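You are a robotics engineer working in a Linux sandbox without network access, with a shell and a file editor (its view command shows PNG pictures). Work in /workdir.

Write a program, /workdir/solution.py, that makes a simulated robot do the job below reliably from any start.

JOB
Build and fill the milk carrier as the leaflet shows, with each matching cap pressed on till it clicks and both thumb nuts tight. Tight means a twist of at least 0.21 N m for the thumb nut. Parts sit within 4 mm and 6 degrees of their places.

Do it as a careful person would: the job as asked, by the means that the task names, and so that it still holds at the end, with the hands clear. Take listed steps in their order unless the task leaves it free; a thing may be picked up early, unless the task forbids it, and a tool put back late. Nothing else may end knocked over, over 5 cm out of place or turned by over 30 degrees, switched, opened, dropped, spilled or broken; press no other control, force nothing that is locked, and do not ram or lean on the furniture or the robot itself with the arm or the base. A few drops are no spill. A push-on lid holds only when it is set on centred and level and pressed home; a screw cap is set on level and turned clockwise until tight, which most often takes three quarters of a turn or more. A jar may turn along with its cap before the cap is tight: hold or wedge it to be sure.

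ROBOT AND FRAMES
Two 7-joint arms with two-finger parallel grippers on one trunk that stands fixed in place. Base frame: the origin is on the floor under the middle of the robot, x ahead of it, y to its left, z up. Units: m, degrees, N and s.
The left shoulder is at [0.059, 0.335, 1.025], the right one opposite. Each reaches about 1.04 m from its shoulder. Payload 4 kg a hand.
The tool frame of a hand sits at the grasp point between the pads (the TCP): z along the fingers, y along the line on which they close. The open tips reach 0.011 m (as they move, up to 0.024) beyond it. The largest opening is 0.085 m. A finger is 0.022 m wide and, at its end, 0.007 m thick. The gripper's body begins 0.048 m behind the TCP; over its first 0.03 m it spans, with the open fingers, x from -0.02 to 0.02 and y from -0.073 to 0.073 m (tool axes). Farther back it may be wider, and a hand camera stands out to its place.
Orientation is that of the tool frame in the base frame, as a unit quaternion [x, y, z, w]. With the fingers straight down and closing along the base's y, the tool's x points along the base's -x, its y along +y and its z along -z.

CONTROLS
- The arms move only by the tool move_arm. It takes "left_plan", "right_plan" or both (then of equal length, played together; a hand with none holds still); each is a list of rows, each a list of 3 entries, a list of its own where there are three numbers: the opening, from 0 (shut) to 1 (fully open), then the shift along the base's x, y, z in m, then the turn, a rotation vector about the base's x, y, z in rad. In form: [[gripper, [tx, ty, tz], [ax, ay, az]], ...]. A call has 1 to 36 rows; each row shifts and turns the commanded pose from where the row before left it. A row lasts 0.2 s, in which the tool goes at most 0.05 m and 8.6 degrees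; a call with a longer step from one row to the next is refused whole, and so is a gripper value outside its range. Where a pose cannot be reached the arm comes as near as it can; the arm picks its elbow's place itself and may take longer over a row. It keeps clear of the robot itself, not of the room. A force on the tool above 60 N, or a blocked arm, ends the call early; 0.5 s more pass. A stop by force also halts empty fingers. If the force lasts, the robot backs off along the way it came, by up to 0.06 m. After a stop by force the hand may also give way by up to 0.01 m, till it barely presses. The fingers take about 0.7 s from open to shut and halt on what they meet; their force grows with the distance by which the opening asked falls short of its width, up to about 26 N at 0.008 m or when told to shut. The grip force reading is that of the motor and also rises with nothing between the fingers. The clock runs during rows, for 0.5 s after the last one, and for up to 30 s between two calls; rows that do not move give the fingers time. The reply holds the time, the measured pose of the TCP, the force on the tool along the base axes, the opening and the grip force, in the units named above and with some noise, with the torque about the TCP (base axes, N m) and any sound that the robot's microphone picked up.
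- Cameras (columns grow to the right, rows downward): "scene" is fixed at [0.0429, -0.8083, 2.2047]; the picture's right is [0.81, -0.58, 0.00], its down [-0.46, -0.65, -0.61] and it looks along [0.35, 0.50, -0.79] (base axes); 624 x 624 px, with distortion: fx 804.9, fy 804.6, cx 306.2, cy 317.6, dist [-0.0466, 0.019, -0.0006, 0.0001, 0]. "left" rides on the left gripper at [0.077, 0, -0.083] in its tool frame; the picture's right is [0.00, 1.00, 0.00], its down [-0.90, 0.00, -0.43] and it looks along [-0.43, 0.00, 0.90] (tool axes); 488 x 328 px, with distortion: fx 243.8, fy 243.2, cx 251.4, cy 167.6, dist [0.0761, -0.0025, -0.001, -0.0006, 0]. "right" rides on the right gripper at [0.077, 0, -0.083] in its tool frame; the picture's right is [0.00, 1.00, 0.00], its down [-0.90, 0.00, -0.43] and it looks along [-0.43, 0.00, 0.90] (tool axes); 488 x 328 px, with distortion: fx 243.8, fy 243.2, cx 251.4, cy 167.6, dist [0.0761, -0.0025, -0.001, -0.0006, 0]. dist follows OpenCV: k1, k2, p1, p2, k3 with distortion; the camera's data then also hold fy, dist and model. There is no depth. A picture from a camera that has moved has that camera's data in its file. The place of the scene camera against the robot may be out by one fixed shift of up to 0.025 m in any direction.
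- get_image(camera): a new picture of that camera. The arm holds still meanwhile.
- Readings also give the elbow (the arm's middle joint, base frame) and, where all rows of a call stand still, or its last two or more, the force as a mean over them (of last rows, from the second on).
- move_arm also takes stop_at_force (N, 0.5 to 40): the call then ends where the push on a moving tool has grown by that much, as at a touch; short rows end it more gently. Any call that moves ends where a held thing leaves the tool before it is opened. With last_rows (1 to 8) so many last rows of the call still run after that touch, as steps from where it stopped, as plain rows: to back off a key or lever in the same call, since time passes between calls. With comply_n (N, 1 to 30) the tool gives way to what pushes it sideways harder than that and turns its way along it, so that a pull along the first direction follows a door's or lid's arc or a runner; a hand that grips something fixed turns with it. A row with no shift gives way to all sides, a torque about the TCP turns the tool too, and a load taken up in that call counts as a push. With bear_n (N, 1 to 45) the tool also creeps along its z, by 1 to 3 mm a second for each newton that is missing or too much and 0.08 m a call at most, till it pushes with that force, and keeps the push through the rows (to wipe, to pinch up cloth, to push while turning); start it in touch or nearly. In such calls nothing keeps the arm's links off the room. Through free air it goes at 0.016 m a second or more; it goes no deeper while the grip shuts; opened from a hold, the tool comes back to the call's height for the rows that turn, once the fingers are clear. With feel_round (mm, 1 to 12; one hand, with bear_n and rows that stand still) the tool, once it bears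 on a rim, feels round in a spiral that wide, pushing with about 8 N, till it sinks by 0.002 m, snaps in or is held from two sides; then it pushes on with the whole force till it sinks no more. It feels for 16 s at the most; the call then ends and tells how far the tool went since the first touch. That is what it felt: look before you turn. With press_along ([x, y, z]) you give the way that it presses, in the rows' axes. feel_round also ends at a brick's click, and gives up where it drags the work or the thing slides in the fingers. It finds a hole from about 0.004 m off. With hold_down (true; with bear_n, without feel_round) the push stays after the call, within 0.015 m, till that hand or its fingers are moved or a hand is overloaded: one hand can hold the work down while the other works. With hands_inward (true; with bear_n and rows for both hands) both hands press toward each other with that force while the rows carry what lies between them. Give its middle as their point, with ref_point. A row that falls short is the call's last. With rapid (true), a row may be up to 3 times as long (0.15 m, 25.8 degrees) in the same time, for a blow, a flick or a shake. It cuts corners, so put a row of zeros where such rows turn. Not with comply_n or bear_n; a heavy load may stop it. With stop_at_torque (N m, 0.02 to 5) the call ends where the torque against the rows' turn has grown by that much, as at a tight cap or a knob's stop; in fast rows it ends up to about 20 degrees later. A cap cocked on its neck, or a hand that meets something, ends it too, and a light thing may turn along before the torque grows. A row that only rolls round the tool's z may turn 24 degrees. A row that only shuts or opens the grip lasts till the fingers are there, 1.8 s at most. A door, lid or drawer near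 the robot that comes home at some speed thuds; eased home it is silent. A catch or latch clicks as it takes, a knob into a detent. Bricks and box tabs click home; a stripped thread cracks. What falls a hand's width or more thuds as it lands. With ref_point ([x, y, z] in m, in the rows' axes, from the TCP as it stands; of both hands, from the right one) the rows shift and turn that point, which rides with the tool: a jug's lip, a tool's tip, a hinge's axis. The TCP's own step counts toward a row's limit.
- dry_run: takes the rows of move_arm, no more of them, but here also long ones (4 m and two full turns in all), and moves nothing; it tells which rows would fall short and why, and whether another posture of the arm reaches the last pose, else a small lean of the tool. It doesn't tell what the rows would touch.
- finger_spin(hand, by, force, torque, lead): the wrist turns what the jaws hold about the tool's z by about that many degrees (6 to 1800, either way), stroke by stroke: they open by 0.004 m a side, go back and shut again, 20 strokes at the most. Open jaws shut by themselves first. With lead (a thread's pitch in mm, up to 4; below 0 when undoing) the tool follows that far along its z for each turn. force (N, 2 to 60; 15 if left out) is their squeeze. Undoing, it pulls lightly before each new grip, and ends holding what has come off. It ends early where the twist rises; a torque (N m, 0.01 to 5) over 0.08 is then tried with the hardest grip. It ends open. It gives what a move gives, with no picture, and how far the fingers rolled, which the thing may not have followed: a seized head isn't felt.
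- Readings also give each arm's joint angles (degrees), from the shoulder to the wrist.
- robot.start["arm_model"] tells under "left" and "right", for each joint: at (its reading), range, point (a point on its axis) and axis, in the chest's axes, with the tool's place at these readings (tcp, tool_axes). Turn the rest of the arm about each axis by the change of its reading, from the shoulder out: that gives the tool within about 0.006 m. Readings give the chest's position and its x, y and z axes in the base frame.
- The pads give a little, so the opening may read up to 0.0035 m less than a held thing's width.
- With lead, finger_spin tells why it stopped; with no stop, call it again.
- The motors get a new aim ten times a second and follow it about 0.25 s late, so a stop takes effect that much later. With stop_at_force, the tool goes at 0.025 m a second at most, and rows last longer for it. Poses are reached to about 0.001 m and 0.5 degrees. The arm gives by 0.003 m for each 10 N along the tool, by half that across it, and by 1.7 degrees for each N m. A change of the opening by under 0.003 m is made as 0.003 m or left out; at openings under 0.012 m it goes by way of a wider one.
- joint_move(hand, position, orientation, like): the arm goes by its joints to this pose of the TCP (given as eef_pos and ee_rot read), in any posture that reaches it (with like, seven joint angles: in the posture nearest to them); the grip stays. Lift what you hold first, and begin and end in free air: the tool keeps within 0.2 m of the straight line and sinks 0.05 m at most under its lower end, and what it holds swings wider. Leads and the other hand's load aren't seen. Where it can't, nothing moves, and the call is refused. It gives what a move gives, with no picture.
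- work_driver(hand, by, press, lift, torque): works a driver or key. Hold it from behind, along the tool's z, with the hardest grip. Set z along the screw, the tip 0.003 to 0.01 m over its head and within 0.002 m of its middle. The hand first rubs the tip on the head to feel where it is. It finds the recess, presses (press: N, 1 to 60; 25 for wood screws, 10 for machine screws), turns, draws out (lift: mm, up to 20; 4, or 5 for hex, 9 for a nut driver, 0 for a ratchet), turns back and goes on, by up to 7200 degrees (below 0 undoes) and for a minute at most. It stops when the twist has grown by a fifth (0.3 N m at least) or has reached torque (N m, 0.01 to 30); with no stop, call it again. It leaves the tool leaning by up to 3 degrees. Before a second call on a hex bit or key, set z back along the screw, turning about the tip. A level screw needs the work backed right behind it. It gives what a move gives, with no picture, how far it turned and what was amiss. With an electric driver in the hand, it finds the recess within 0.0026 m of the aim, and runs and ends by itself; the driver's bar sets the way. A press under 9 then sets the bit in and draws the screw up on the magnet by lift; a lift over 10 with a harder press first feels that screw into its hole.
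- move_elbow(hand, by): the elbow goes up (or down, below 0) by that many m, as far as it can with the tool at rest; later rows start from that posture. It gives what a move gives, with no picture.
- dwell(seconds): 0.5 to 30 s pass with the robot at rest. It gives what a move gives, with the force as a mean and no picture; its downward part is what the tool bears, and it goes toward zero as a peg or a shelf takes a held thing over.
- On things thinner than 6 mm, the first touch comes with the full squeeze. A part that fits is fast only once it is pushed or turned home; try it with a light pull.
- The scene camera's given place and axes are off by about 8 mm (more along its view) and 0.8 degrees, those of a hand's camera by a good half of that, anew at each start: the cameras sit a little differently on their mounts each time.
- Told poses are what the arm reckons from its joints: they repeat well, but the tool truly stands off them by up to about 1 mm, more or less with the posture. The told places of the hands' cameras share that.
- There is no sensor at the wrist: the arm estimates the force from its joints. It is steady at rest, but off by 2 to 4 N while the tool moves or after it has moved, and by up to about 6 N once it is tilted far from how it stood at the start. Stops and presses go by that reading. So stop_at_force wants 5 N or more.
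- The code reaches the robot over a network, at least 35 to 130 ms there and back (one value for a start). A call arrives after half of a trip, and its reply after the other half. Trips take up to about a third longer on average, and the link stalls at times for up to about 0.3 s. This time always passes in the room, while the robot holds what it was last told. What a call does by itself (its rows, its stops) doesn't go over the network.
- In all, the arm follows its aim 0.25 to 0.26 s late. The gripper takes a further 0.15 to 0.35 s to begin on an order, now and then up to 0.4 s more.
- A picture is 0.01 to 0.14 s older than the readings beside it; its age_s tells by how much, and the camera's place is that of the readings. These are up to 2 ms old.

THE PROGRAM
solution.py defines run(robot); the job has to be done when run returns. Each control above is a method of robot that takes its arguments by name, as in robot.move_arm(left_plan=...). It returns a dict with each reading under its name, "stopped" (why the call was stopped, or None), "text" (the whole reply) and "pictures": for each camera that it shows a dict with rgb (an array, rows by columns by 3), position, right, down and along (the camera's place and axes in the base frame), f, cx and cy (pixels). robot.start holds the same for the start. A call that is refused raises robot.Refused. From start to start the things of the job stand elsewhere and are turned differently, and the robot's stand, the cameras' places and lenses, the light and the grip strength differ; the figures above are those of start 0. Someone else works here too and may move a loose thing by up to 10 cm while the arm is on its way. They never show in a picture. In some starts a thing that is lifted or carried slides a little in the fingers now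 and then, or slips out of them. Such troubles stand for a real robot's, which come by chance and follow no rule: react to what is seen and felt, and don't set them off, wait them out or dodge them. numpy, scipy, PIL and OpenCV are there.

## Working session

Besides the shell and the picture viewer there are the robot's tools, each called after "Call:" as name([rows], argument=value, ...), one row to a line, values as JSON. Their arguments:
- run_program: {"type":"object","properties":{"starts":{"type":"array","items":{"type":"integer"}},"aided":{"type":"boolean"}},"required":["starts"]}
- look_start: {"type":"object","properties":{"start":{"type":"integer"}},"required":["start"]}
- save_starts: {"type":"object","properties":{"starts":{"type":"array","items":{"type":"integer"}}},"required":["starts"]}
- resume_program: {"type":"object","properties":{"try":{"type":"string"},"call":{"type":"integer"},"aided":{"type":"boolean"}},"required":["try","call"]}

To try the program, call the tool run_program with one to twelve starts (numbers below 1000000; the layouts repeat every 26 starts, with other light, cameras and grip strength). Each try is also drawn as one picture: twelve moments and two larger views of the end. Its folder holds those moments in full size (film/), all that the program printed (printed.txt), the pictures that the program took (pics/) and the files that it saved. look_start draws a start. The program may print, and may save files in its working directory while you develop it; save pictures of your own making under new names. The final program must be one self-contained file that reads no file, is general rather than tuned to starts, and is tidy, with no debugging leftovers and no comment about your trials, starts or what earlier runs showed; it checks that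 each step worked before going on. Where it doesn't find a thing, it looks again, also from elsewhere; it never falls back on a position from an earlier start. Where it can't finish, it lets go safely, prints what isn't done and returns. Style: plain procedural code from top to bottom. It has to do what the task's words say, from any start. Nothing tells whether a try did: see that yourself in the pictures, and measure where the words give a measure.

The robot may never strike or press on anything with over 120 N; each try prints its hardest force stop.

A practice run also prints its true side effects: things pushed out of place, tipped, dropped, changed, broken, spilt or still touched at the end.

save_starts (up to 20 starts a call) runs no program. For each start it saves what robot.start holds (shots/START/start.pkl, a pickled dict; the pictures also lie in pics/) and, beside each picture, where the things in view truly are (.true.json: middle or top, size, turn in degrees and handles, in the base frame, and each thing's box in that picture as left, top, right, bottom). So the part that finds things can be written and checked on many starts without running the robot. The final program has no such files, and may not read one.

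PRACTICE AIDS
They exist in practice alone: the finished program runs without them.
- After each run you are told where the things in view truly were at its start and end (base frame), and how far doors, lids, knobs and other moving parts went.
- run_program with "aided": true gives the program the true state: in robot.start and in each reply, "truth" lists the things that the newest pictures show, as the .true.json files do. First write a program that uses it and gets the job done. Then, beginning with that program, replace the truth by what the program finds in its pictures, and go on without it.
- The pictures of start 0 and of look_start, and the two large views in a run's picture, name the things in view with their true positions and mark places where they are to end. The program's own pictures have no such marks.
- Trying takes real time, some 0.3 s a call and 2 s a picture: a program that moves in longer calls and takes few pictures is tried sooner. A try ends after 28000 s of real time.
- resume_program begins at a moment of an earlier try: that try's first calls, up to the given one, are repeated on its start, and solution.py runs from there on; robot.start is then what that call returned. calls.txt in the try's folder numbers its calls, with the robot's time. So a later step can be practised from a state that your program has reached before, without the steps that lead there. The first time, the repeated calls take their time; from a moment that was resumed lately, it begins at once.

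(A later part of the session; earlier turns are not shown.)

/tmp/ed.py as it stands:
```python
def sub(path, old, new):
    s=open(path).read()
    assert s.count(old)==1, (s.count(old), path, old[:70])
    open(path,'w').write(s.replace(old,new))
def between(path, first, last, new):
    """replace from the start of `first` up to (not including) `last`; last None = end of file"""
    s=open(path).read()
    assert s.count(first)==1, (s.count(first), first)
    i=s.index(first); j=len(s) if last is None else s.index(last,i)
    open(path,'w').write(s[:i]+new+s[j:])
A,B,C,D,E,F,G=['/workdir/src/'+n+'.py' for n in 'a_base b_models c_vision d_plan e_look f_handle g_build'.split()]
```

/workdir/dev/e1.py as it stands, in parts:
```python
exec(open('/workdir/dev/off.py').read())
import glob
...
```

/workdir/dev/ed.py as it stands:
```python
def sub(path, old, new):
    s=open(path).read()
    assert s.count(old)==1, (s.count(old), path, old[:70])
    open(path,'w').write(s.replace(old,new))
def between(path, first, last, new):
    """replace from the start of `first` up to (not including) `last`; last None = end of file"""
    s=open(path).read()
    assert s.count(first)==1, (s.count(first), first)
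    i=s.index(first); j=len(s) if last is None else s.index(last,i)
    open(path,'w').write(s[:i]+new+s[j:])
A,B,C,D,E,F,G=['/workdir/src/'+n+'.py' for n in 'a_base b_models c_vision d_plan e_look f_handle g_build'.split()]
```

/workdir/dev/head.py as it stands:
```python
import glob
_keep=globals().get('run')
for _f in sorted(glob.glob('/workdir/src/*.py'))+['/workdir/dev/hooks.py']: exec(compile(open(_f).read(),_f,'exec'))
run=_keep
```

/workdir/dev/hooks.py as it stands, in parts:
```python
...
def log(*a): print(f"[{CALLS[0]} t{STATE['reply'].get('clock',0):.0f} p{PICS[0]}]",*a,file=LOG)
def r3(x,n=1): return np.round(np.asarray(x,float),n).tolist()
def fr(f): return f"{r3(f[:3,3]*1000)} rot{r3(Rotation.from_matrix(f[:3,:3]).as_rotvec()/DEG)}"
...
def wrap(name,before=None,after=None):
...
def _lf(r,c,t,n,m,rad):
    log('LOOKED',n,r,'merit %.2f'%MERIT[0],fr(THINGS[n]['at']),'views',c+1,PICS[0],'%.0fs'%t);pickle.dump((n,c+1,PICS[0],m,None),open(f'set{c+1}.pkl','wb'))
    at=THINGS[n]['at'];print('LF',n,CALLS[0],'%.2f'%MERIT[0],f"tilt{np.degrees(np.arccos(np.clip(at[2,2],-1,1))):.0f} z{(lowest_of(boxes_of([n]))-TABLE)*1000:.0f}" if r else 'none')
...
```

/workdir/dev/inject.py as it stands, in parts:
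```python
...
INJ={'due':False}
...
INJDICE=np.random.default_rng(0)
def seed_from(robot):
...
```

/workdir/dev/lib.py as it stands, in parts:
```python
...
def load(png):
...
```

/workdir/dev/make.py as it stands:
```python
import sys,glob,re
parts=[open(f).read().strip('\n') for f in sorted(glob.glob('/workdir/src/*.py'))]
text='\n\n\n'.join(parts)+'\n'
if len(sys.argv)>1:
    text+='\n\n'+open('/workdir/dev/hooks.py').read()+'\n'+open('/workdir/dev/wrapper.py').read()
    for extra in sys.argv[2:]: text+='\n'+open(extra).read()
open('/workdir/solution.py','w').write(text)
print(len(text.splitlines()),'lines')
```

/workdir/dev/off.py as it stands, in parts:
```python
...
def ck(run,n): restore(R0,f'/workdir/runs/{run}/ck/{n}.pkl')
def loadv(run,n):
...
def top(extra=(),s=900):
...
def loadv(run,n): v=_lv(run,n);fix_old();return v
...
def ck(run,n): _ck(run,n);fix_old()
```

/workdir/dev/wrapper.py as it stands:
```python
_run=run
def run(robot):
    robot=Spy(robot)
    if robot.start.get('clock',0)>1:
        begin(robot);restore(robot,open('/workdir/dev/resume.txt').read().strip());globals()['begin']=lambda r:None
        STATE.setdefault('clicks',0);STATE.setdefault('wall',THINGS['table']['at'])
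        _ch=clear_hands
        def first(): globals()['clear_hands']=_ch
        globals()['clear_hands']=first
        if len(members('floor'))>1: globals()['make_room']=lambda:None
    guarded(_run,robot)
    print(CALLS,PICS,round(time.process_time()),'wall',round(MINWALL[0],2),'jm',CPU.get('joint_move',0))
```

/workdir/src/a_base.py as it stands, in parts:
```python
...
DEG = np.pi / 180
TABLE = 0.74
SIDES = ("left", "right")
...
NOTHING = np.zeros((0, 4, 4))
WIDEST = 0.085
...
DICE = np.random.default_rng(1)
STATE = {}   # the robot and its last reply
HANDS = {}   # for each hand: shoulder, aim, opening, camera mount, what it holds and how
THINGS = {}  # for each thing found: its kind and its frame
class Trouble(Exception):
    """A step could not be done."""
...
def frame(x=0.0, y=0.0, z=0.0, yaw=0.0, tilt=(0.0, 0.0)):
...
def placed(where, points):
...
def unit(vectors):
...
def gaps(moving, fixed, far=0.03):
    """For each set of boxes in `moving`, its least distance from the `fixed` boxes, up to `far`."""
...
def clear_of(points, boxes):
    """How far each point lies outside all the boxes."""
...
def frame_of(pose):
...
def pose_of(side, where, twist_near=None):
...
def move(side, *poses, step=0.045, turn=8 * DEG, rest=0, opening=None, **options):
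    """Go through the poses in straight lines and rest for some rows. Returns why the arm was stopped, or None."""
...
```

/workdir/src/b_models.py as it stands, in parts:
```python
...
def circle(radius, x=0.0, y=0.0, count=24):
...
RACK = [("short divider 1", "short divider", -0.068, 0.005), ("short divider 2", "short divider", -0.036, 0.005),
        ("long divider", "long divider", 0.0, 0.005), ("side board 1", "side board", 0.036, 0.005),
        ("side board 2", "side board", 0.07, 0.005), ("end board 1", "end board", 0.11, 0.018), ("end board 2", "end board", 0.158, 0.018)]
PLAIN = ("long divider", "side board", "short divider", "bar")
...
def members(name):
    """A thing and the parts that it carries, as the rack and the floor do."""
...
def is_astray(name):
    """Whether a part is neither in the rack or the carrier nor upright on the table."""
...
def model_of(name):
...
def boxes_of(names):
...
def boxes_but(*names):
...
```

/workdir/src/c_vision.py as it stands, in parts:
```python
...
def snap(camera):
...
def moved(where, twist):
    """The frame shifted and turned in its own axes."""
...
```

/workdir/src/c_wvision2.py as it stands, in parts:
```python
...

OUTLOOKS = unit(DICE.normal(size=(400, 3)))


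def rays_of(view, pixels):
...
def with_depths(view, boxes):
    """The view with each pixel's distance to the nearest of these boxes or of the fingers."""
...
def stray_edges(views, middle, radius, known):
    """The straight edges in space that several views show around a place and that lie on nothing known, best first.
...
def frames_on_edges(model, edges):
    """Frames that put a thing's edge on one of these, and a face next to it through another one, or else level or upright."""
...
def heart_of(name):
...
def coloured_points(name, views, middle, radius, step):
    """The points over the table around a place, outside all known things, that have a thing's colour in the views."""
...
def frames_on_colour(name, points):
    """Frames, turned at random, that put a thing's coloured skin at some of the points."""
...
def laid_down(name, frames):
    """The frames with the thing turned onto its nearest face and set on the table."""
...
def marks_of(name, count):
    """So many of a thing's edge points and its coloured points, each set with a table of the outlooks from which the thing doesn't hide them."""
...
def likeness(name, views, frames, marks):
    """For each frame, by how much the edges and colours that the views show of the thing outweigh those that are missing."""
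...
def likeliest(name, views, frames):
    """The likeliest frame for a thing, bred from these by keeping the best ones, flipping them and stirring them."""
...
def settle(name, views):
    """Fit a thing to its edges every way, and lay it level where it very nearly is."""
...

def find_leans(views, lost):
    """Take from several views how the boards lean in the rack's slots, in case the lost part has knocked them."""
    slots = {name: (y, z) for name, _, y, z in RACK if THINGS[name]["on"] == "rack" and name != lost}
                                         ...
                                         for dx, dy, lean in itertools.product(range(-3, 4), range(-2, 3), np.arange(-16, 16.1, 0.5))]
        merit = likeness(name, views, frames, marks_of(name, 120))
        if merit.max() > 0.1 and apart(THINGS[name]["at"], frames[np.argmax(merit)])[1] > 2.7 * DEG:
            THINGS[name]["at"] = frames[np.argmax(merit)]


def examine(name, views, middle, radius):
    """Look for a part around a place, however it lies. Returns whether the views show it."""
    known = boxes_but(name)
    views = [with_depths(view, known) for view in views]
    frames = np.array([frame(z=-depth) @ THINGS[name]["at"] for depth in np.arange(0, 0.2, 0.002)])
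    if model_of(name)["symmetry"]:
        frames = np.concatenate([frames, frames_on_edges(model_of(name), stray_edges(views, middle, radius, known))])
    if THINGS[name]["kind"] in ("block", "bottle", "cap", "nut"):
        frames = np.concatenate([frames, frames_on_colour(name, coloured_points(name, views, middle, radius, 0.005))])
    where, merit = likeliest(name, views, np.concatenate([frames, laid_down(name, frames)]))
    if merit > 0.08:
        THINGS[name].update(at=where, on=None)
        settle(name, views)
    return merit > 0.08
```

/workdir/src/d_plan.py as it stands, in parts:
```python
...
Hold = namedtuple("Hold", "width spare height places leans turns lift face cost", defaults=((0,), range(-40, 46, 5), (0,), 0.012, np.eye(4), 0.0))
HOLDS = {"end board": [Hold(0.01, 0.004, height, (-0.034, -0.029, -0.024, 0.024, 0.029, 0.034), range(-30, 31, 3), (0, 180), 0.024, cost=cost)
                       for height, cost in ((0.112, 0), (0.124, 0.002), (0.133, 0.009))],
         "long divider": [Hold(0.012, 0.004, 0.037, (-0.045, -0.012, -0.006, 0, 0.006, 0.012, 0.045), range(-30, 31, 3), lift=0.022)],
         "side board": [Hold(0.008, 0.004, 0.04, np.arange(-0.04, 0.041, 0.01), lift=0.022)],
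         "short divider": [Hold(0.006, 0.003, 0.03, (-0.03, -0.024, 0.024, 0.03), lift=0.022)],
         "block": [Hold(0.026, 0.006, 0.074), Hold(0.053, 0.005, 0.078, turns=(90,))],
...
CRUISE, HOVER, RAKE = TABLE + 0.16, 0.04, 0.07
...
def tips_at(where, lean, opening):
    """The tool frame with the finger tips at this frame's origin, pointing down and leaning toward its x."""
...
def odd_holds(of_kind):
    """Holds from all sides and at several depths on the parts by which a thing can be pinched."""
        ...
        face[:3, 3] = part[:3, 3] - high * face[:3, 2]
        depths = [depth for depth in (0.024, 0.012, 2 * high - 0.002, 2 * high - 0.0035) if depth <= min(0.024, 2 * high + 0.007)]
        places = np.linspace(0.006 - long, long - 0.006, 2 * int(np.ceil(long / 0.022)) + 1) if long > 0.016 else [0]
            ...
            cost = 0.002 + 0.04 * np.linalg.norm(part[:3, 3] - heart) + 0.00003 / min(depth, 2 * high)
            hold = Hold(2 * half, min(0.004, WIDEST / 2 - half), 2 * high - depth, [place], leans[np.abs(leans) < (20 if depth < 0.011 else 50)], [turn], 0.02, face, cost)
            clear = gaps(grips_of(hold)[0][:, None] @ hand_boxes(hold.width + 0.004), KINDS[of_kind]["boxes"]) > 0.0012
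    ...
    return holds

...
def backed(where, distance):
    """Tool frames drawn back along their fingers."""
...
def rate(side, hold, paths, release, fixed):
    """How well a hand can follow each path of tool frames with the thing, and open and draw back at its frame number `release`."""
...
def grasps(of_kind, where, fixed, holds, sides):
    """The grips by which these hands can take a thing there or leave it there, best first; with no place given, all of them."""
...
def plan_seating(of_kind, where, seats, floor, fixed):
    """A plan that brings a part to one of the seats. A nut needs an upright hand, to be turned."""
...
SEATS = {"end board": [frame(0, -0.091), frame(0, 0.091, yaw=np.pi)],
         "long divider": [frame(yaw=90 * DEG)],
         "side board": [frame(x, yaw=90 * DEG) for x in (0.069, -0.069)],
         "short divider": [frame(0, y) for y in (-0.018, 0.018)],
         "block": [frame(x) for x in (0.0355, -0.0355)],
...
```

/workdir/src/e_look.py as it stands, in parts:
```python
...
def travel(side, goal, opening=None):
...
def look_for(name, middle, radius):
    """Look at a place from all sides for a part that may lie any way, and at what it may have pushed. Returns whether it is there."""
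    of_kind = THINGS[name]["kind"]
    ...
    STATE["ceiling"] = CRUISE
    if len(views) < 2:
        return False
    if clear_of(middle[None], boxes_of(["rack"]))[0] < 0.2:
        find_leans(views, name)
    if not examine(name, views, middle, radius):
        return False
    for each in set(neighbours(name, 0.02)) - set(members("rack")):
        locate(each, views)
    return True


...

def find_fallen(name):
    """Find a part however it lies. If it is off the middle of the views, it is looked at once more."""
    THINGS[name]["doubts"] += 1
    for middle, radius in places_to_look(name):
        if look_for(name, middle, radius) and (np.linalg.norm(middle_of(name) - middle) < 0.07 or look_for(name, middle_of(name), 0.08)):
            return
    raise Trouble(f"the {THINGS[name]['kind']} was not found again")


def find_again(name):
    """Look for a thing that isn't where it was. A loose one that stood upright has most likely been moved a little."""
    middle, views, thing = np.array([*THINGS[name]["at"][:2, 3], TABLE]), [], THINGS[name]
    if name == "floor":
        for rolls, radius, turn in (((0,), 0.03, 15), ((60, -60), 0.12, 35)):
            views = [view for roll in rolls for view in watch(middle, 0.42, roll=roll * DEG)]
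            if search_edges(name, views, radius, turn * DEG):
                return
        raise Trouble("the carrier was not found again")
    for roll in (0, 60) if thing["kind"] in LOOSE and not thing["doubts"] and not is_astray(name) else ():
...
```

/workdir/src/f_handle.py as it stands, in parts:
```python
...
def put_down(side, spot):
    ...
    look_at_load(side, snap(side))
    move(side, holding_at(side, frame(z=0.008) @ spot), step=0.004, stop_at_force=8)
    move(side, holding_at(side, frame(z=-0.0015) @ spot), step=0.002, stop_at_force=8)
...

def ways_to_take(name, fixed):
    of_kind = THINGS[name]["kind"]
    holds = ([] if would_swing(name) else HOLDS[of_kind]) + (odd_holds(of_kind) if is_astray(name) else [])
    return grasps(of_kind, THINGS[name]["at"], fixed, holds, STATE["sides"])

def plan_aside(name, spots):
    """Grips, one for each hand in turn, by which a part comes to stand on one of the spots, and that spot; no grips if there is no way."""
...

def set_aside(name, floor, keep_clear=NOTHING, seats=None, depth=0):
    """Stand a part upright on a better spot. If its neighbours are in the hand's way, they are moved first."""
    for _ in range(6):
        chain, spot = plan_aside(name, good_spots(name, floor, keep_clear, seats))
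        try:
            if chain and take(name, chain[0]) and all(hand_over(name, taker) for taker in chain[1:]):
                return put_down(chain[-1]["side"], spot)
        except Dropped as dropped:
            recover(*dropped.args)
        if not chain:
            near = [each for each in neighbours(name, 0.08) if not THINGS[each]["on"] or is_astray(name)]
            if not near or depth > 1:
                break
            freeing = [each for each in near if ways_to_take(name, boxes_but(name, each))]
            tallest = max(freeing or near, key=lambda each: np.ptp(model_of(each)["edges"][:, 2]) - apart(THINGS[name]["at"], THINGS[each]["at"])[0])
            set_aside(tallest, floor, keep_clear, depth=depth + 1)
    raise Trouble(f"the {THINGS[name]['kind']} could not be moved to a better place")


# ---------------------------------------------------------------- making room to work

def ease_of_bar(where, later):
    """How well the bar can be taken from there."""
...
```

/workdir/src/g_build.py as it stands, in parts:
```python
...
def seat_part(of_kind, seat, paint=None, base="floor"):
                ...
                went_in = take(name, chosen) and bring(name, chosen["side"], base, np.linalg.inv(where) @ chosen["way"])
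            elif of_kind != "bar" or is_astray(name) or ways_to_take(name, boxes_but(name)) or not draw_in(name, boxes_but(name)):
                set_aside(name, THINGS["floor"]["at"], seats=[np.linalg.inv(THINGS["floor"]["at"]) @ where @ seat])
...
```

```bash
cd /workdir && ls dev /tmp/*.py | tr '\n' ' '; python3 - <<'EOF'
import glob,pickle,collections
import numpy as np
c=collections.defaultdict(list)
for f in sorted(glob.glob('/workdir/runs/*/set*.pkl')):
    n,a,b,m,_=pickle.load(open(f,'rb'));c[(f.split('/')[3],n)].append(a)
for k,v in c.items(): print(k,sorted(v)[:5],len(v))
EOF
```

```text
/tmp/a.py /tmp/b.py /tmp/c.py /tmp/chk.py /tmp/chk2.py /tmp/chk3.py /tmp/drops.py /tmp/e.py /tmp/e1.py /tmp/e2.py /tmp/e3.py /tmp/e4.py /tmp/e5.py /tmp/ed.py /tmp/ed1.py /tmp/f_keep.py /tmp/fl.py /tmp/fx.py /tmp/k2.py /tmp/k3.py /tmp/q.py /tmp/rk.py /tmp/sl.py /tmp/sl2.py /tmp/sl3.py /tmp/slid.py /tmp/t.py /tmp/t1.py /tmp/t2.py /tmp/t3.py /tmp/t4.py /tmp/t5.py /tmp/v1.py /tmp/x.py  dev: __pycache__ b1.py b2.py b3.py b4.py c1.py c2.py cal0.pkl data.py e1.py e10.py e11.py e12.py e13.py e14.py e15.py e16.py e17.py e18.py e19.py e2.py e20.py e21.py e22.py e23.py e24.py e25.py e26.py e27.py e28.py e29.py e3.py e4.py e5.py e6.py e7.py e8.py e9.py ed.py f2.py f3.py fd.py fd.sh fe.py feas.py fit.py head.py hooks.py inject.py k1.py kin.py lg.sh lib.py m1.png m2.png make.py mont.py off.py ov.py p1.py p2.py raw.py resume.txt routes.py sets.py show.py sim.py sim2.sh sim3.py slid.py survey_data.py sv.py t1.py t2.py t3.py vis.py wrapper.py x1.py x2.py x3.py x4.py x5.py ('032_start0', 'short divider 2') [56] 1
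('032_start0', 'nut 2') [65] 1
('032_start0', 'block 2') [74] 1
('032_start1', 'side board 1') [50] 1
('032_start1', 'nut 2') [59] 1
('032_start1', 'nut 1') [70] 1
('032_start10', 'end board 1') [36] 1
('032_start10', 'nut 1') [45] 1
('032_start10', 'bottle 1') [53] 1
('032_start10', 'bar 1') [62] 1
('032_start12', 'side board 2') [33] 1
('032_start12', 'cap 1') [42] 1
('032_start12', 'bottle 1') [50] 1
('032_start12', 'nut 1') [59] 1
('032_start2', 'end board 1') [39] 1
('032_start2', 'nut 1') [48] 1
('032_start2', 'cap 2') [59] 1
('032_start3', 'long divider') [45] 1
('032_start3', 'nut 2') [54] 1
('032_start3', 'bottle 4') [62] 1
('032_start3', 'bar 1') [71] 1
('032_start4', 'short divider 2') [57] 1
('032_start4', 'cap 3') [66] 1
('032_start4', 'bottle 3') [74] 1
('032_start4', 'bar 1') [83] 1
('032_start5', 'long divider') [44] 1
('032_start5', 'cap 1') [53] 1
('032_start5', 'bottle 4') [61] 1
('032_start5', 'cap 4') [70] 1
('032_start9', 'short divider 2') [56] 1
('032_start9', 'cap 3') [65] 1
('032_start9', 'block 2') [74] 1
('033_start107', 'end board 2') [51] 1
('033_start110', 'nut 2') [128] 1
('033_start110', 'cap 3') [95] 1
('033_start112', 'cap 4') [73] 1
('033_start119', 'bottle 3') [15] 1
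('034_start111', 'cap 3') [109] 1
('034_start133', 'long divider') [50] 1
('034_start133', 'bottle 2') [91, 96] 2
('034_start136', 'nut 1') [34, 134] 2
('034_start82', 'side board 1') [56] 1
('034_start82', 'short divider 1') [71] 1
('036_start140', 'cap 3') [104] 1
('036_start145', 'cap 2') [94, 99] 2
('036_start147', 'side board 1') [60] 1
('038_start162', 'nut 2') [144] 1
('038_start162', 'nut 1') [34] 1
('038_start162', 'short divider 2') [78] 1
('038_start163', 'end board 2') [53, 58] 2
('038_start167', 'nut 2') [117] 1
('038_start167', 'end board 1') [30] 1
('038_start175', 'side board 2') [40] 1
('038_start176', 'bar 1') [108, 121, 126, 131, 136] 6
('038_start176', 'nut 1') [148, 161, 166] 3
('038_start177', 'nut 2') [35] 1
('038_start177', 'long divider') [66, 73] 2
('039_start163', 'bottle 4') [87, 100, 105] 3
('039_start177', 'end board 1') [45, 58, 63, 70, 77] 27
('039_start184', 'bottle 2') [90, 103, 108, 113, 126] 28
('039_start185', 'long divider') [51] 1
```

```bash
cd /workdir && cat > /tmp/e2.py <<'EOF'
exec(open('/workdir/dev/ed.py').read())
H='/workdir/src/c_wvision2.py'
sub(H,'''        merit = likeness(name, views, frames, marks_of(name, 120))
        if merit.max() > 0.1 and apart(THINGS[name]["at"], frames[np.argmax(merit)])[1] > 2.7 * DEG:
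            THINGS[name]["at"] = frames[np.argmax(merit)]
''','''        merit = likeness(name, views, np.array([*frames, THINGS[name]["at"]]), marks_of(name, 120))
        best = frames[np.argmax(merit[:-1])]
        if merit.max() > max(merit[-1], 0.02) + 0.03 and apart(THINGS[name]["at"], best)[1] > 2.7 * DEG:
            THINGS[name]["at"] = best
''')
between(H,'def examine',None,'''def examine(name, views, middle, radius):
    """Look for a part around a place, however it lies. Returns how well the views show it."""
    known = boxes_but(name)
    views = [with_depths(view, known) for view in views]
    frames = np.array([frame(z=-depth) @ THINGS[name]["at"] for depth in np.arange(0, 0.2, 0.002)])
    if model_of(name)["symmetry"]:
        frames = np.concatenate([frames, frames_on_edges(model_of(name), stray_edges(views, middle, radius, known))])
    else:
        frames = np.concatenate([frames, [frame(*middle[:2] + shift, TABLE) for shift in np.mgrid[-radius:radius:0.004, -radius:radius:0.004].reshape(2, -1).T]])
    if THINGS[name]["kind"] in ("block", "bottle", "cap", "nut"):
        frames = np.concatenate([frames, frames_on_colour(name, coloured_points(name, views, middle, radius, 0.005))])
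    where, merit = likeliest(name, views, np.concatenate([frames, laid_down(name, frames)]))
    if merit > FAINT:
        THINGS[name].update(at=where, on=None)
        settle(name, views)
    return merit
''')
sub(H,'''OUTLOOKS = unit(DICE.normal(size=(400, 3)))
''','''OUTLOOKS = unit(DICE.normal(size=(400, 3)))
FAINT, CLEAR = 0.08, 0.135
''')
sub(E,'''and at what it may have pushed. Returns whether it is there."""''','''and at what it may have pushed. Returns how well it shows there."""''')
sub(E,'''    if len(views) < 2:
        return False
''','''    if len(views) < 2:
        return 0.0
''')
sub(E,'''    if not examine(name, views, middle, radius):
        return False
    for each in set(neighbours(name, 0.02)) - set(members("rack")):
        locate(each, views)
    return True
''','''    merit = examine(name, views, middle, radius)
    for each in set(neighbours(name, 0.02)) - set(members("rack")) if merit > FAINT else ():
        locate(each, views)
    return merit
''')
between(E,'def find_fallen','def find_again','''def find_fallen(name):
    """Find a part however it lies. If it is off the middle of the views, it is looked at once more. A faint likeness counts only if no clear one shows."""
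    THINGS[name]["doubts"] += 1
    most, best = FAINT, None
    for middle, radius in places_to_look(name):
        merit = look_for(name, middle, radius)
        if merit > FAINT and (merit < CLEAR or np.linalg.norm(middle_of(name) - middle) > 0.07):
            merit = look_for(name, middle_of(name), 0.08)
        if merit > most:
            most, best = merit, THINGS[name]["at"]
        if most > CLEAR:
            break
    if best is None:
        raise Trouble(f"the {THINGS[name]['kind']} was not found again")
    THINGS[name]["at"] = best


''')
sub(D,'''(0.024, 0.012, 2 * high - 0.002, 2 * high - 0.0035)''','''(0.024, 0.012, 0.007, 2 * high - 0.002, 2 * high - 0.0035)''')
sub(D,'''min(0.004, WIDEST / 2 - half), 2 * high''','''min(0.002 if depth == 0.007 else 0.004, WIDEST / 2 - half), 2 * high''')
sub(F,'''(odd_holds(of_kind) if is_astray(name) else [])''','''(odd_holds(of_kind) if is_astray(name) or THINGS[name]["on"] else [])''')
sub(F,'''            near = [each for each in neighbours(name, 0.08) if not THINGS[each]["on"] or is_astray(name)]
            if not near or depth > 1:
                break
            freeing = [each for each in near if ways_to_take(name, boxes_but(name, each))]
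            tallest = max(freeing or near, key=lambda each: np.ptp(model_of(each)["edges"][:, 2]) - apart(THINGS[name]["at"], THINGS[each]["at"])[0])
            set_aside(tallest, floor, keep_clear, depth=depth + 1)
''','''            near = [each for each in neighbours(name, 0.08) if ways_to_take(each, boxes_but(each))]
            if not near or depth > 1:
                break
            freeing = [each for each in near if ways_to_take(name, boxes_but(name, each))]
            tallest = max(freeing or near, key=lambda each: np.ptp(model_of(each)["edges"][:, 2]) - apart(THINGS[name]["at"], THINGS[each]["at"])[0])
            set_aside(tallest, floor, keep_clear, depth=depth + 1)
''')
sub('/workdir/dev/hooks.py','''    log('LOOKED',n,r,''','''    r=r>FAINT;log('LOOKED',n,r,''')
EOF
python3 /tmp/e2.py; grep -n "look_for\|examine" src/*.py; cat > dev/reg.py <<'EOF'
# regression of examine on stored view sets: python3 dev/reg.py part parts [filter]
import sys;A3=sys.argv[1:];exec(open('/workdir/dev/off.py').read())
seen={};jobs=[]
for f in sorted(glob.glob('/workdir/runs/*/set*.pkl'),key=lambda f:(f.split('/')[3],int(f.split('set')[-1][:-4]))):
    n,a,b,m,_=pickle.load(open(f,'rb'));r=f.split('/')[3]
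    seen[r,n]=seen.get((r,n),0)+1
    if seen[r,n]<=1 and (len(A3)<3 or any(k in r+n for k in A3[2].split(','))): jobs.append((r,n,a,b,m))
for r,n,a,b,m in jobs[int(A3[0])::int(A3[1])]:
    try:
        views=[loadv(r,k) for k in range(a,b+1)];views=[v for v in views if v['camera'] in SIDES]
        old=[l for l in open(f'/workdir/runs/{r}/log.txt') if 'LOOKED' in l and f'views {a} ' in l][0]
        was=np.array(eval(old[old.index('[',1):old.index(']',old.index('[',1))+1]));t=time.process_time()
        if clear_of(m[None],boxes_of(['rack']))[0]<0.2: find_leans(views,n)
        leans=[(k,round(np.degrees(np.arccos(min(1,THINGS[k]['at'][2,2]))))) for k in members('rack') if THINGS[k]['at'][2,2]<0.999]
        merit=examine(n,views,m,0.16)
        print(r,n,'old',old.split('merit')[1][:5],'new %.2f'%merit,'moved %.0f'%np.linalg.norm(THINGS[n]['at'][:3,3]*1000-was),'tilt %.0f'%np.degrees(np.arccos(np.clip(THINGS[n]['at'][2,2],-1,1))),leans or '','%.0fs'%(time.process_time()-t),flush=True)
    except Exception as e: print(r,n,'ERR',repr(e)[:80],flush=True)
EOF
export OMP_NUM_THREADS=1; (python3 dev/reg.py 0 2 > /tmp/reg0.txt 2>&1 &) ; cat > /tmp/t6.py <<'EOF'
exec(open('/workdir/dev/off.py').read())
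ck('039_start185',251)
name='side board 1'
t=time.time()
g=ways_to_take(name,boxes_but(name));print(len(g),time.time()-t)
for x in g[:4]: print(round(x['merit']*1000,1),x['side'],x['hold'].width,x['hold'].height,x['hold'].spare,fr(x['grip']))
chain,spot=plan_aside(name,good_spots(name,THINGS['floor']['at'],NOTHING,SEATS['side board'][:1]))
print([(c['side'],fr(c['grip'])) for c in chain],spot is not None and fr(spot),time.time()-t)
EOF
python3 /tmp/t6.py; python3 dev/reg.py 0 1 039_start184,039_start163
```

```text
src/c_wvision2.py:260:def examine(name, views, middle, radius):
src/e_look.py:286:def look_for(name, middle, radius):
src/e_look.py:296:    merit = examine(name, views, middle, radius)
src/e_look.py:327:        merit = look_for(name, middle, radius)
src/e_look.py:329:            merit = look_for(name, middle_of(name), 0.08)
src/g_build.py:168:                look_for(name, middle_of(name), 0.12)
0 1.9761106967926025
[] False 3.8070945739746094
039_start163 bottle 4 old  -0.0 new 0.17 moved 177 tilt 0  20s
039_start184 bottle 2 old  0.01 new 0.17 moved 52 tilt 0  17s
```

```bash
cd /workdir && tail -14 src/a_base.py; cat > /tmp/e3.py <<'EOF'
exec(open('/workdir/dev/ed.py').read())
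H='/workdir/src/c_wvision2.py'
sub(D,'''(0.024, 0.012, 0.007, 2 * high - 0.002, 2 * high - 0.0035)''','''(0.024, 0.012, 2 * high - 0.002, 2 * high - 0.0035)''')
sub(D,'''min(0.002 if depth == 0.007 else 0.004, WIDEST / 2 - half), 2 * high''','''min(0.004, WIDEST / 2 - half), 2 * high''')
sub(F,'''(odd_holds(of_kind) if is_astray(name) or THINGS[name]["on"] else [])''','''(odd_holds(of_kind) if is_astray(name) else [])''')
between(F,'def ways_to_take','def plan_aside','''def ways_to_take(name, fixed, where=None):
    of_kind = THINGS[name]["kind"]
    holds = ([] if would_swing(name) else HOLDS[of_kind]) + (odd_holds(of_kind) if is_astray(name) else [])
    return grasps(of_kind, THINGS[name]["at"] if where is None else where, fixed, holds, STATE["sides"])


def top_of(name):
    """A point on top of a part, near its middle."""
    boxes = boxes_of([name])
    axes = np.concatenate([boxes[:, :3, :3], -boxes[:, :3, :3]], 2).transpose(0, 2, 1)
    tops = boxes[:, :3, 3] + axes[np.arange(len(boxes)), np.argmax(unit(axes)[..., 2], 1)]
    return tops[np.argmax(tops[:, 2] - 0.6 * np.linalg.norm((tops - middle_of(name))[:, :2], axis=1))]


def drag(name, shift):
    """Set the shut fingers on top of a part and draw it along by this much. Returns whether a hand could."""
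    leans = np.repeat([0, 12, 24, 36], 12) * DEG
    touches = np.array([tips_at(frame(*top_of(name), k * 30 * DEG), lean, 0.0) for k, lean in enumerate(leans)])
    paths = np.array([frame(*part * shift, 0.002) for part in (0, 0.5, 1)]) @ touches[:, None]
    merits = [rate(side, Hold(0.0, 0.0, 0.0), paths, -1, boxes_but(name, "table")) - 0.01 * leans for side in STATE["sides"]]
    if not np.isfinite(np.max(merits)):
        return False
    hand, best = np.unravel_index(np.argmax(merits), np.shape(merits))
    side = STATE["sides"][hand]
    travel(side, pose_of(side, backed(touches[best], HOVER)), 0.0)
    move(side, *(aim_at(side, backed(touches[best], distance)) for distance in (0.015, -0.008)), step=0.004, stop_at_force=6)
    move(side, HANDS[side]["aim"] + [*shift, 0, 0, 0, 0], step=0.003, rest=1, bear_n=6)
    move(side, aim_at(side, backed(frame_of(HANDS[side]["aim"]), HOVER)), step=0.005, rest=1)
    return True


def right_boards(name):
    """Stand up a board that leans in the rack at or beside this one. Returns whether there was one."""
    for each, _, y, z in RACK:
        upright = THINGS["rack"]["at"] @ frame(0, y, z)
        if THINGS[each]["on"] == "rack" and apart(upright, THINGS[each]["at"])[1] > 3 * DEG and each in (name, *neighbours(name, 0.03)):
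            if drag(each, (placed(upright @ np.linalg.inv(THINGS[each]["at"]), top_of(each)) - top_of(each))[:2]):
                THINGS[each]["at"] = upright
                find_leans(look_around(middle_of(each), 0.3))
                return True
    return False


def drag_clear(name):
    """Drag a fallen part to where it can be taken, or at least toward the open table. Returns whether it was moved."""
    where, boxes, others = THINGS[name]["at"], model_of(name)["boxes"], boxes_but(name, "table")
    shifts = np.vstack([circle(radius, count=16) for radius in (0.03, 0.06, 0.09, 0.12, 0.16)])
    paths = np.array([[frame(*part * shift, 0.003) @ where for part in np.linspace(0, 1, 9)] for shift in shifts])
    free = gaps(paths.reshape(-1, 1, 4, 4) @ boxes, others).reshape(len(shifts), -1)
    goals = laid_down(name, paths[:, -1])
    middles = (goals @ heart_of(name))[:, :3, 3]
    inside = (placed(np.linalg.inv(THINGS["table"]["at"]), middles)[:, :2] * [1, -1]).min(1)
    distance = np.min([np.linalg.norm(middles - HANDS[side]["shoulder"], axis=1) for side in STATE["sides"]], axis=0)
    merit = gaps(goals[:, None] @ boxes, others, 0.05) - 0.3 * np.maximum(distance - 0.68, 0) - 0.05 * np.linalg.norm(shifts, axis=1)
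    order = [i for i in np.argsort(-merit) if free[i].min() > min(free[i, 0], 0) - 0.002 and inside[i] > 0.02 + 0.5 * model_of(name)["radius"]]
    promising = (i for i in order[:8] if ways_to_take(name, boxes_but(name), goals[i]))
    for i in itertools.chain(promising, order):
        if drag(name, shifts[i]):
            THINGS[name]["at"] = paths[i, -1]
            find_fallen(name)
            return True
    return False


''')
between(F,'def set_aside','# ---------------------------------------------------------------- making room','''def set_aside(name, floor, keep_clear=NOTHING, seats=None, depth=0):
    """Stand a part upright on a better spot. If it can't be taken as it lies, a neighbour is moved first, or else it is dragged clear."""
    for _ in range(8):
        chain, spot = plan_aside(name, good_spots(name, floor, keep_clear, seats))
        try:
            if chain and take(name, chain[0]) and all(hand_over(name, taker) for taker in chain[1:]):
                return put_down(chain[-1]["side"], spot)
        except Dropped as dropped:
            recover(*dropped.args)
        if not chain:
            near = [each for each in neighbours(name, 0.08) if depth < 2 and (is_astray(name) or not THINGS[each]["on"]) and ways_to_take(each, boxes_but(each))]
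            freeing = [each for each in near if not THINGS[each]["on"] and ways_to_take(name, boxes_but(name, each))]
            if not freeing and is_astray(name) and drag_clear(name):
                continue
            if not near:
                break
            tallest = max(freeing or near, key=lambda each: np.ptp(model_of(each)["edges"][:, 2]) - apart(THINGS[name]["at"], THINGS[each]["at"])[0])
            set_aside(tallest, floor, keep_clear, depth=depth + 1)
    raise Trouble(f"the {THINGS[name]['kind']} could not be moved to a better place")


''')
sub(H,'def find_leans(views, lost):','def find_leans(views, lost=None):')
sub(H,'''in case the lost part has knocked them."""''','''in case a falling part has knocked them."""''')
sub(G,'''            elif of_kind != "bar" or is_astray(name)''','''            elif THINGS[name]["on"] == "rack" and right_boards(name):
                continue
            elif of_kind != "bar" or is_astray(name)''')
EOF
python3 /tmp/e3.py; cat /tmp/reg0.txt; sed -n 1,60p dev/sim.py
```

```text
            line = np.vstack([path[0], between(path, 0.0002, 0.2 * DEG)])
            HANDS[side]["aim"] = line[np.argmin(np.linalg.norm((line - path[-1] - error) * [1, 1, 1, 0.03, 0.03, 0.03], axis=1))]
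        else:
            HANDS[side]["aim"] = read_pose(side) if stopped or "bear_n" in options else path[-1]
    return stopped


def move(side, *poses, step=0.045, turn=8 * DEG, rest=0, opening=None, **options):
    """Go through the poses in straight lines and rest for some rows. Returns why the arm was stopped, or None."""
    hand = HANDS[side]
    if opening is not None:
        hand["opening"] = opening
    path = np.array([hand["aim"], *between([hand["aim"], *poses], step, turn)])
    return play({side: np.concatenate([path, np.tile(path[-1], (rest if poses else max(rest, 1), 1))])}, **options)
032_start0 short divider 2 ERR IndexError('list index out of range')
032_start0 block 2 ERR IndexError('list index out of range')
032_start1 nut 2 ERR IndexError('list index out of range')
032_start10 end board 1 ERR IndexError('list index out of range')
032_start10 bottle 1 ERR IndexError('list index out of range')
032_start12 side board 2 ERR IndexError('list index out of range')
032_start12 bottle 1 ERR IndexError('list index out of range')
032_start2 end board 1 ERR IndexError('list index out of range')
032_start2 cap 2 ERR IndexError('list index out of range')
032_start3 nut 2 ERR IndexError('list index out of range')
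032_start3 bar 1 ERR IndexError('list index out of range')
032_start4 cap 3 ERR IndexError('list index out of range')
032_start4 bar 1 ERR IndexError('list index out of range')
032_start5 cap 1 ERR IndexError('list index out of range')
032_start5 cap 4 ERR IndexError('list index out of range')
032_start9 cap 3 ERR IndexError('list index out of range')
033_start107 end board 2 old  0.28 new 0.27 moved 0 tilt 90  28s
033_start110 nut 2 old  0.26 new 0.27 moved 0 tilt 0  12s
033_start119 bottle 3 old  0.19 new 0.18 moved 0 tilt 0  17s
034_start133 long divider old  0.19 new 0.19 moved 0 tilt 0  20s
034_start136 nut 1 old  0.23 new 0.23 moved 0 tilt 38  13s
034_start82 short divider 1 old  0.30 new 0.31 moved 0 tilt 7  17s
036_start145 cap 2 old  0.21 new 0.20 moved 0 tilt 0  16s
038_start162 nut 1 old  0.22 new 0.22 moved 0 tilt 0  13s
# kinematic simulator: python3 dev/sim.py first last [seed]
import sys
ARGS=sys.argv[1:];__name__='sim'
exec(open('/workdir/dev/b1.py').read())
import traceback,os
NOTES=[];COUNT={};REAL={k:globals()[k] for k in ('tool','reading','read_pose')}
def tool(side): return frame_of(HANDS[side]['aim'])
def reading(side,name): return np.array(HANDS[side]['opening']) if name=='opening' else Q[side].copy()
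Q={};WORST={}
def note_posture(side):
    q=Q[side];_,p,a=linkage(side,q[None])
    for k,v in (('wall',-placed(np.linalg.inv(STATE['wall']),p[0,3])[1]*100),('j6',q[5]),('j2',q[1]),('-j6',-q[5]),('-j7',-abs(q[6])),('-j5',-abs(q[4])),('-sw',-abs(a[0,3,2])*100)): WORST[k]=min(WORST.get(k,999),round(v))
def track(side,path):
    for g in frames_of(between(path,0.023,4*DEG)):
        q=Q[side][None];n=(stepped(side,q,linkage(side,q)[0][0],DEG)-q)[0];beyond=Q[side]-np.clip(Q[side],-155,155)
        Q[side]=stepped(side,q,g,-np.clip(n@beyond*0.6,-5,5)*DEG)[0];note_posture(side)
class FakeRobot:
    class Refused(Exception): pass
    def __init__(s,start): s.start=start
    def joint_move(s,hand,like,position,orientation):
        q=np.array([like])
        for _ in range(2): q=stepped(hand,q,tool(hand))
        mid=np.linalg.norm((linkage(hand,(q+Q[hand])/2)[0][0]-tool(hand))[:3,3]);WORST['-dev']=min(WORST.get('-dev',0),-round(mid*1000,1))
        if os.environ.get('W'): print('  swing',hand,COUNT.get('now'),HANDS[hand]['holds'],Q[hand].round().astype(int).tolist(),q[0].round().astype(int).tolist(),'%.3f %.3f'%tuple(comfort(hand,np.vstack([Q[hand],q]))),'room %.3f'%room(HANDS[hand]['aim'],outline_of(hand),obstacles(hand))[0])
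        Q[hand]=q[0];note_posture(hand);COUNT['jm']=COUNT.get('jm',0)+1;return {'stopped':None}
def take_reply(r): return r
def read_pose(side): return HANDS[side]['aim'].copy()
def play(paths,**o):
    for side,path in paths.items():
        hand=HANDS[side];n0=len(NOTES);fine=np.vstack([path[0],between(path,0.01,4*DEG)])
        r=reach(side,fine).min()
        if r<-0.008 and len(paths)==1 and COUNT.get('live'): NOTES.append(f"reach{r*1000:.0f}:{COUNT.get('now')}")
        if len(paths)==1 and COUNT.get('live'):
            o=HANDS[other(side)];g=room(fine,hand_boxes(hand['hold'].width if hand['holds'] else hand['opening']),frame_of(o['aim'])@hand_boxes(o['hold'].width if o['holds'] else o['opening'])).min()
            if g<0.001 and hand['opening']>0: NOTES.append(f'hands{g*1000:.0f}')
        if COUNT.get('live') and hand['opening']>0 or hand['holds']:
            g=room(fine,hand_boxes(hand['hold'].width if hand['holds'] else hand['opening']),boxes_but(hand['holds'],COUNT.get('now'),'floor')).min()
            if g<-0.0015: NOTES.append(f"hit{g*1000:.0f}:{COUNT.get('now')}")
        if os.environ.get('V') and len(NOTES)>n0: print(NOTES[-1],side,[f.name for f in traceback.extract_stack()][-7:-1],path[0].round(2),path[-1].round(2),limits(side,fine).min(1).round(2),[n for n in THINGS if n!=hand['holds'] and room(fine,outline_of(side),boxes_of([n])).min()<0])
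        hand['aim']=path[-1];track(side,path);COUNT['calls']=COUNT.get('calls',0)+1
        if hand['holds']: THINGS[hand['holds']]['at']=tool(side)@hand['grip']
    COUNT['rows']=COUNT.get('rows',0)+max(map(len,paths.values()))
def snap(c): return {}
def locate(*a): return True
def refresh(v): return False
def look_at_load(*a): pass
def find_fallen(n): NOTES.append('FF')
def is_held(s): return True
if os.environ.get('OFF'):
    def mind_elbow(s,p): return 36
def press_on(side,seat): lower(side,seat,0);return True
def push_home(side,seat): lower(side,seat,0);return True
def spin(side,name,*a): HANDS[side].update(holds=None,opening=0.042);THINGS[name]['at']=frame(z=-0.002)@THINGS[name]['at'];return True
def wrap(name,before):
    f=globals()[name]
    def g(*a,**k): before(*a,**k);return f(*a,**k)
    globals()[name]=g
def _take(n,c):
    COUNT['now']=n
    if c['merit']<0.004: NOTES.append(f"low{c['merit']*1000:.0f}:{n}")
```

```bash
cd /workdir && python3 - <<'EOF'
exec(open('/workdir/dev/ed.py').read())
sub(F,'step=0.004, stop_at_force=6)','step=0.004, stop_at_force=8)')
sub(F,'rest=1, bear_n=6)','rest=1, bear_n=7)')
s=open('/workdir/dev/hooks.py').read()
s+='''wrap('drag',lambda n,s:log('DRAG',n,r3(s*1000),'from',fr(THINGS[n]['at']),'top',r3(top_of(n)*1000)),lambda r,c,t,n,s:r and print('DRAG',n,CALLS[0],r3(s*1000,0)))
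wrap('find_leans',None,lambda r,c,t,*a:log('leans',[(k,round(np.degrees(np.arcsin((np.linalg.inv(THINGS['rack']['at'])@THINGS[k]['at'])[1,2])))) for k in members('rack') if THINGS[k]['at'][2,2]<0.999]))
'''
open('/workdir/dev/hooks.py','w').write(s)
EOF
cat > /tmp/t6.py <<'EOF'
exec(open('/workdir/dev/off.py').read())
def travel(side,p,o=None): HANDS[side]['aim']=p;print('travel',side,p.round(3))
def move(side,*p,**k): HANDS[side]['aim']=p[-1];print('move',p[-1].round(3),k)
def look_around(*a): return []
def find_leans(*a): pass
def find_fallen(n): print('at',fr(THINGS[n]['at']))
ck('039_start185',251)
t=time.time();print(right_boards('side board 1'),time.time()-t)
print(bool(plan_seating('side board',THINGS['side board 1']['at'],SEATS['side board'][:1],THINGS['floor']['at'],boxes_but('side board 1'))))
print(right_boards('short divider 1'),time.time()-t)
import glob
n=max(int(f.split('/')[-1][:-4]) for f in glob.glob('/workdir/runs/038_start163/v/*.pkl'))
loadv('038_start163',n);name='end board 2';print(fr(THINGS[name]['at']),len(ways_to_take(name,boxes_but(name))))
a=THINGS[name]['at'].copy()
t=time.time();print(drag_clear(name),time.time()-t)
cv2.imwrite('/tmp/m.png',top([(a@model_of(name)['boxes'],(0,255,255))]))
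EOF
OMP_NUM_THREADS=1 python3 /tmp/t6.py; tail -n +25 /tmp/reg0.txt
```

```text
travel left [ 0.682  0.222  0.878 -0.     0.     0.   ]
move [ 0.682  0.222  0.83  -0.     0.     0.   ] {'step': 0.004, 'stop_at_force': 8}
move [ 0.68   0.211  0.83  -0.     0.     0.   ] {'step': 0.003, 'rest': 1, 'bear_n': 7}
move [ 0.68   0.211  0.87  -0.     0.     0.   ] {'step': 0.005, 'rest': 1}
DRAG side board 1 251 [-2.0, -11.0]
True 0.057810068130493164
True
travel left [ 0.664  0.132  0.868 -0.524  0.     0.   ]
move [ 0.664  0.132  0.82  -0.524  0.     0.   ] {'step': 0.004, 'stop_at_force': 8}
move [ 0.666  0.141  0.82  -0.524  0.     0.   ] {'step': 0.003, 'rest': 1, 'bear_n': 7}
move [ 0.666  0.141  0.86  -0.524  0.     0.   ] {'step': 0.005, 'rest': 1}
DRAG short divider 2 251 [2.0, 9.0]
True 0.23237013816833496
[808.9, 58.0, 803.0] rot[-59.3, -88.4, 54.4] 0
travel left [ 0.758  0.06   0.863 -0.524  0.    -0.209]
move [ 0.767  0.055  0.816 -0.524  0.    -0.209] {'step': 0.004, 'stop_at_force': 8}
move [ 0.682 -0.03   0.816 -0.524  0.    -0.209] {'step': 0.003, 'rest': 1, 'bear_n': 7}
move [ 0.674 -0.025  0.855 -0.524  0.    -0.209] {'step': 0.005, 'rest': 1}
DRAG end board 2 251 [-85.0, -85.0]
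at [724.1, -26.8, 806.0] rot[-59.3, -88.4, 54.4]
True 13.73000168800354
038_start162 nut 2 old  0.24 new 0.23 moved 1 tilt 44  12s
038_start167 end board 1 old  0.20 new 0.20 moved 0 tilt 0  31s
```

View /tmp/m.png

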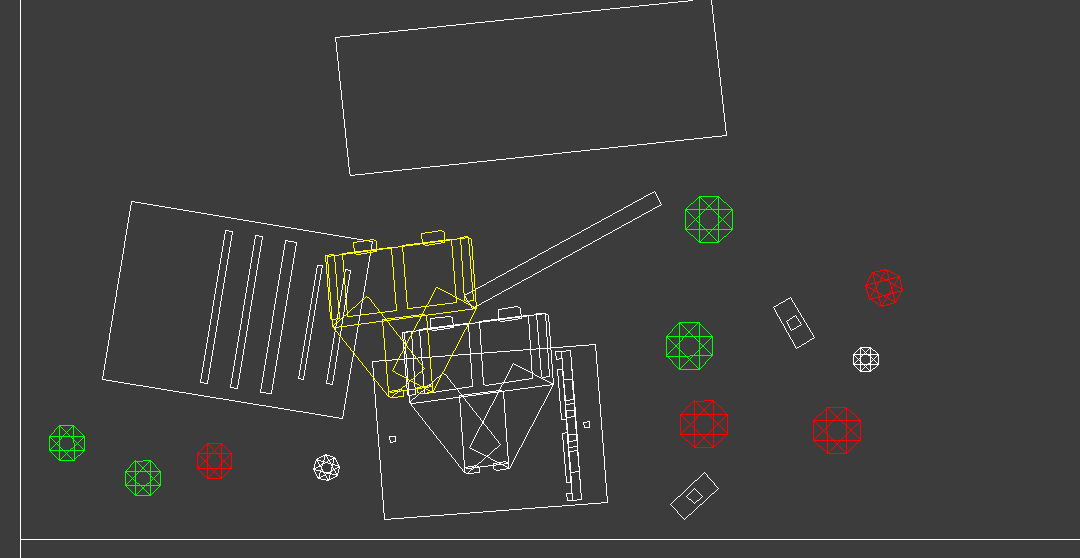

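```bash
cd /workdir && cat > dev/i1.py <<'EOF'
exec(open('/workdir/dev/inject.py').read()) if False else None
class Enough(BaseException): pass
MODE={}
_sp=seat_part
def seat_part(k,*a):
    if k not in MODE['upto'] and not (k in PLAIN and any(THINGS[n]['at'][2,2]<0.999 for n in members('rack') if THINGS[n]['kind']==k)):
        if k not in PLAIN or not any(THINGS[n]['at'][2,2]<0.999 for n in members('rack')): raise Enough
    INJ['due']=k in MODE['kinds'];t=STATE['reply']['clock']
    try: _sp(k,*a)
    except Trouble: snap('scene');raise Enough
    if k in MODE['kinds']: print('OK',k,round(STATE['reply']['clock']-t))
_run2=run
def run(robot):
    seed_from(robot)
    if INJDICE.random()<0.62: MODE.update(kinds=['end board'],upto=['end board'])
    else: MODE.update(kinds=['long divider','side board','short divider'],upto=['end board','long divider','side board','short divider'])
    try: _run2(robot)
    except Enough: print('end',CALLS)
EOF
sed -i 1d dev/i1.py; python3 dev/make.py dev dev/inject.py dev/i1.py; cp -r src bak/src_040
```

```text
2850 lines
```

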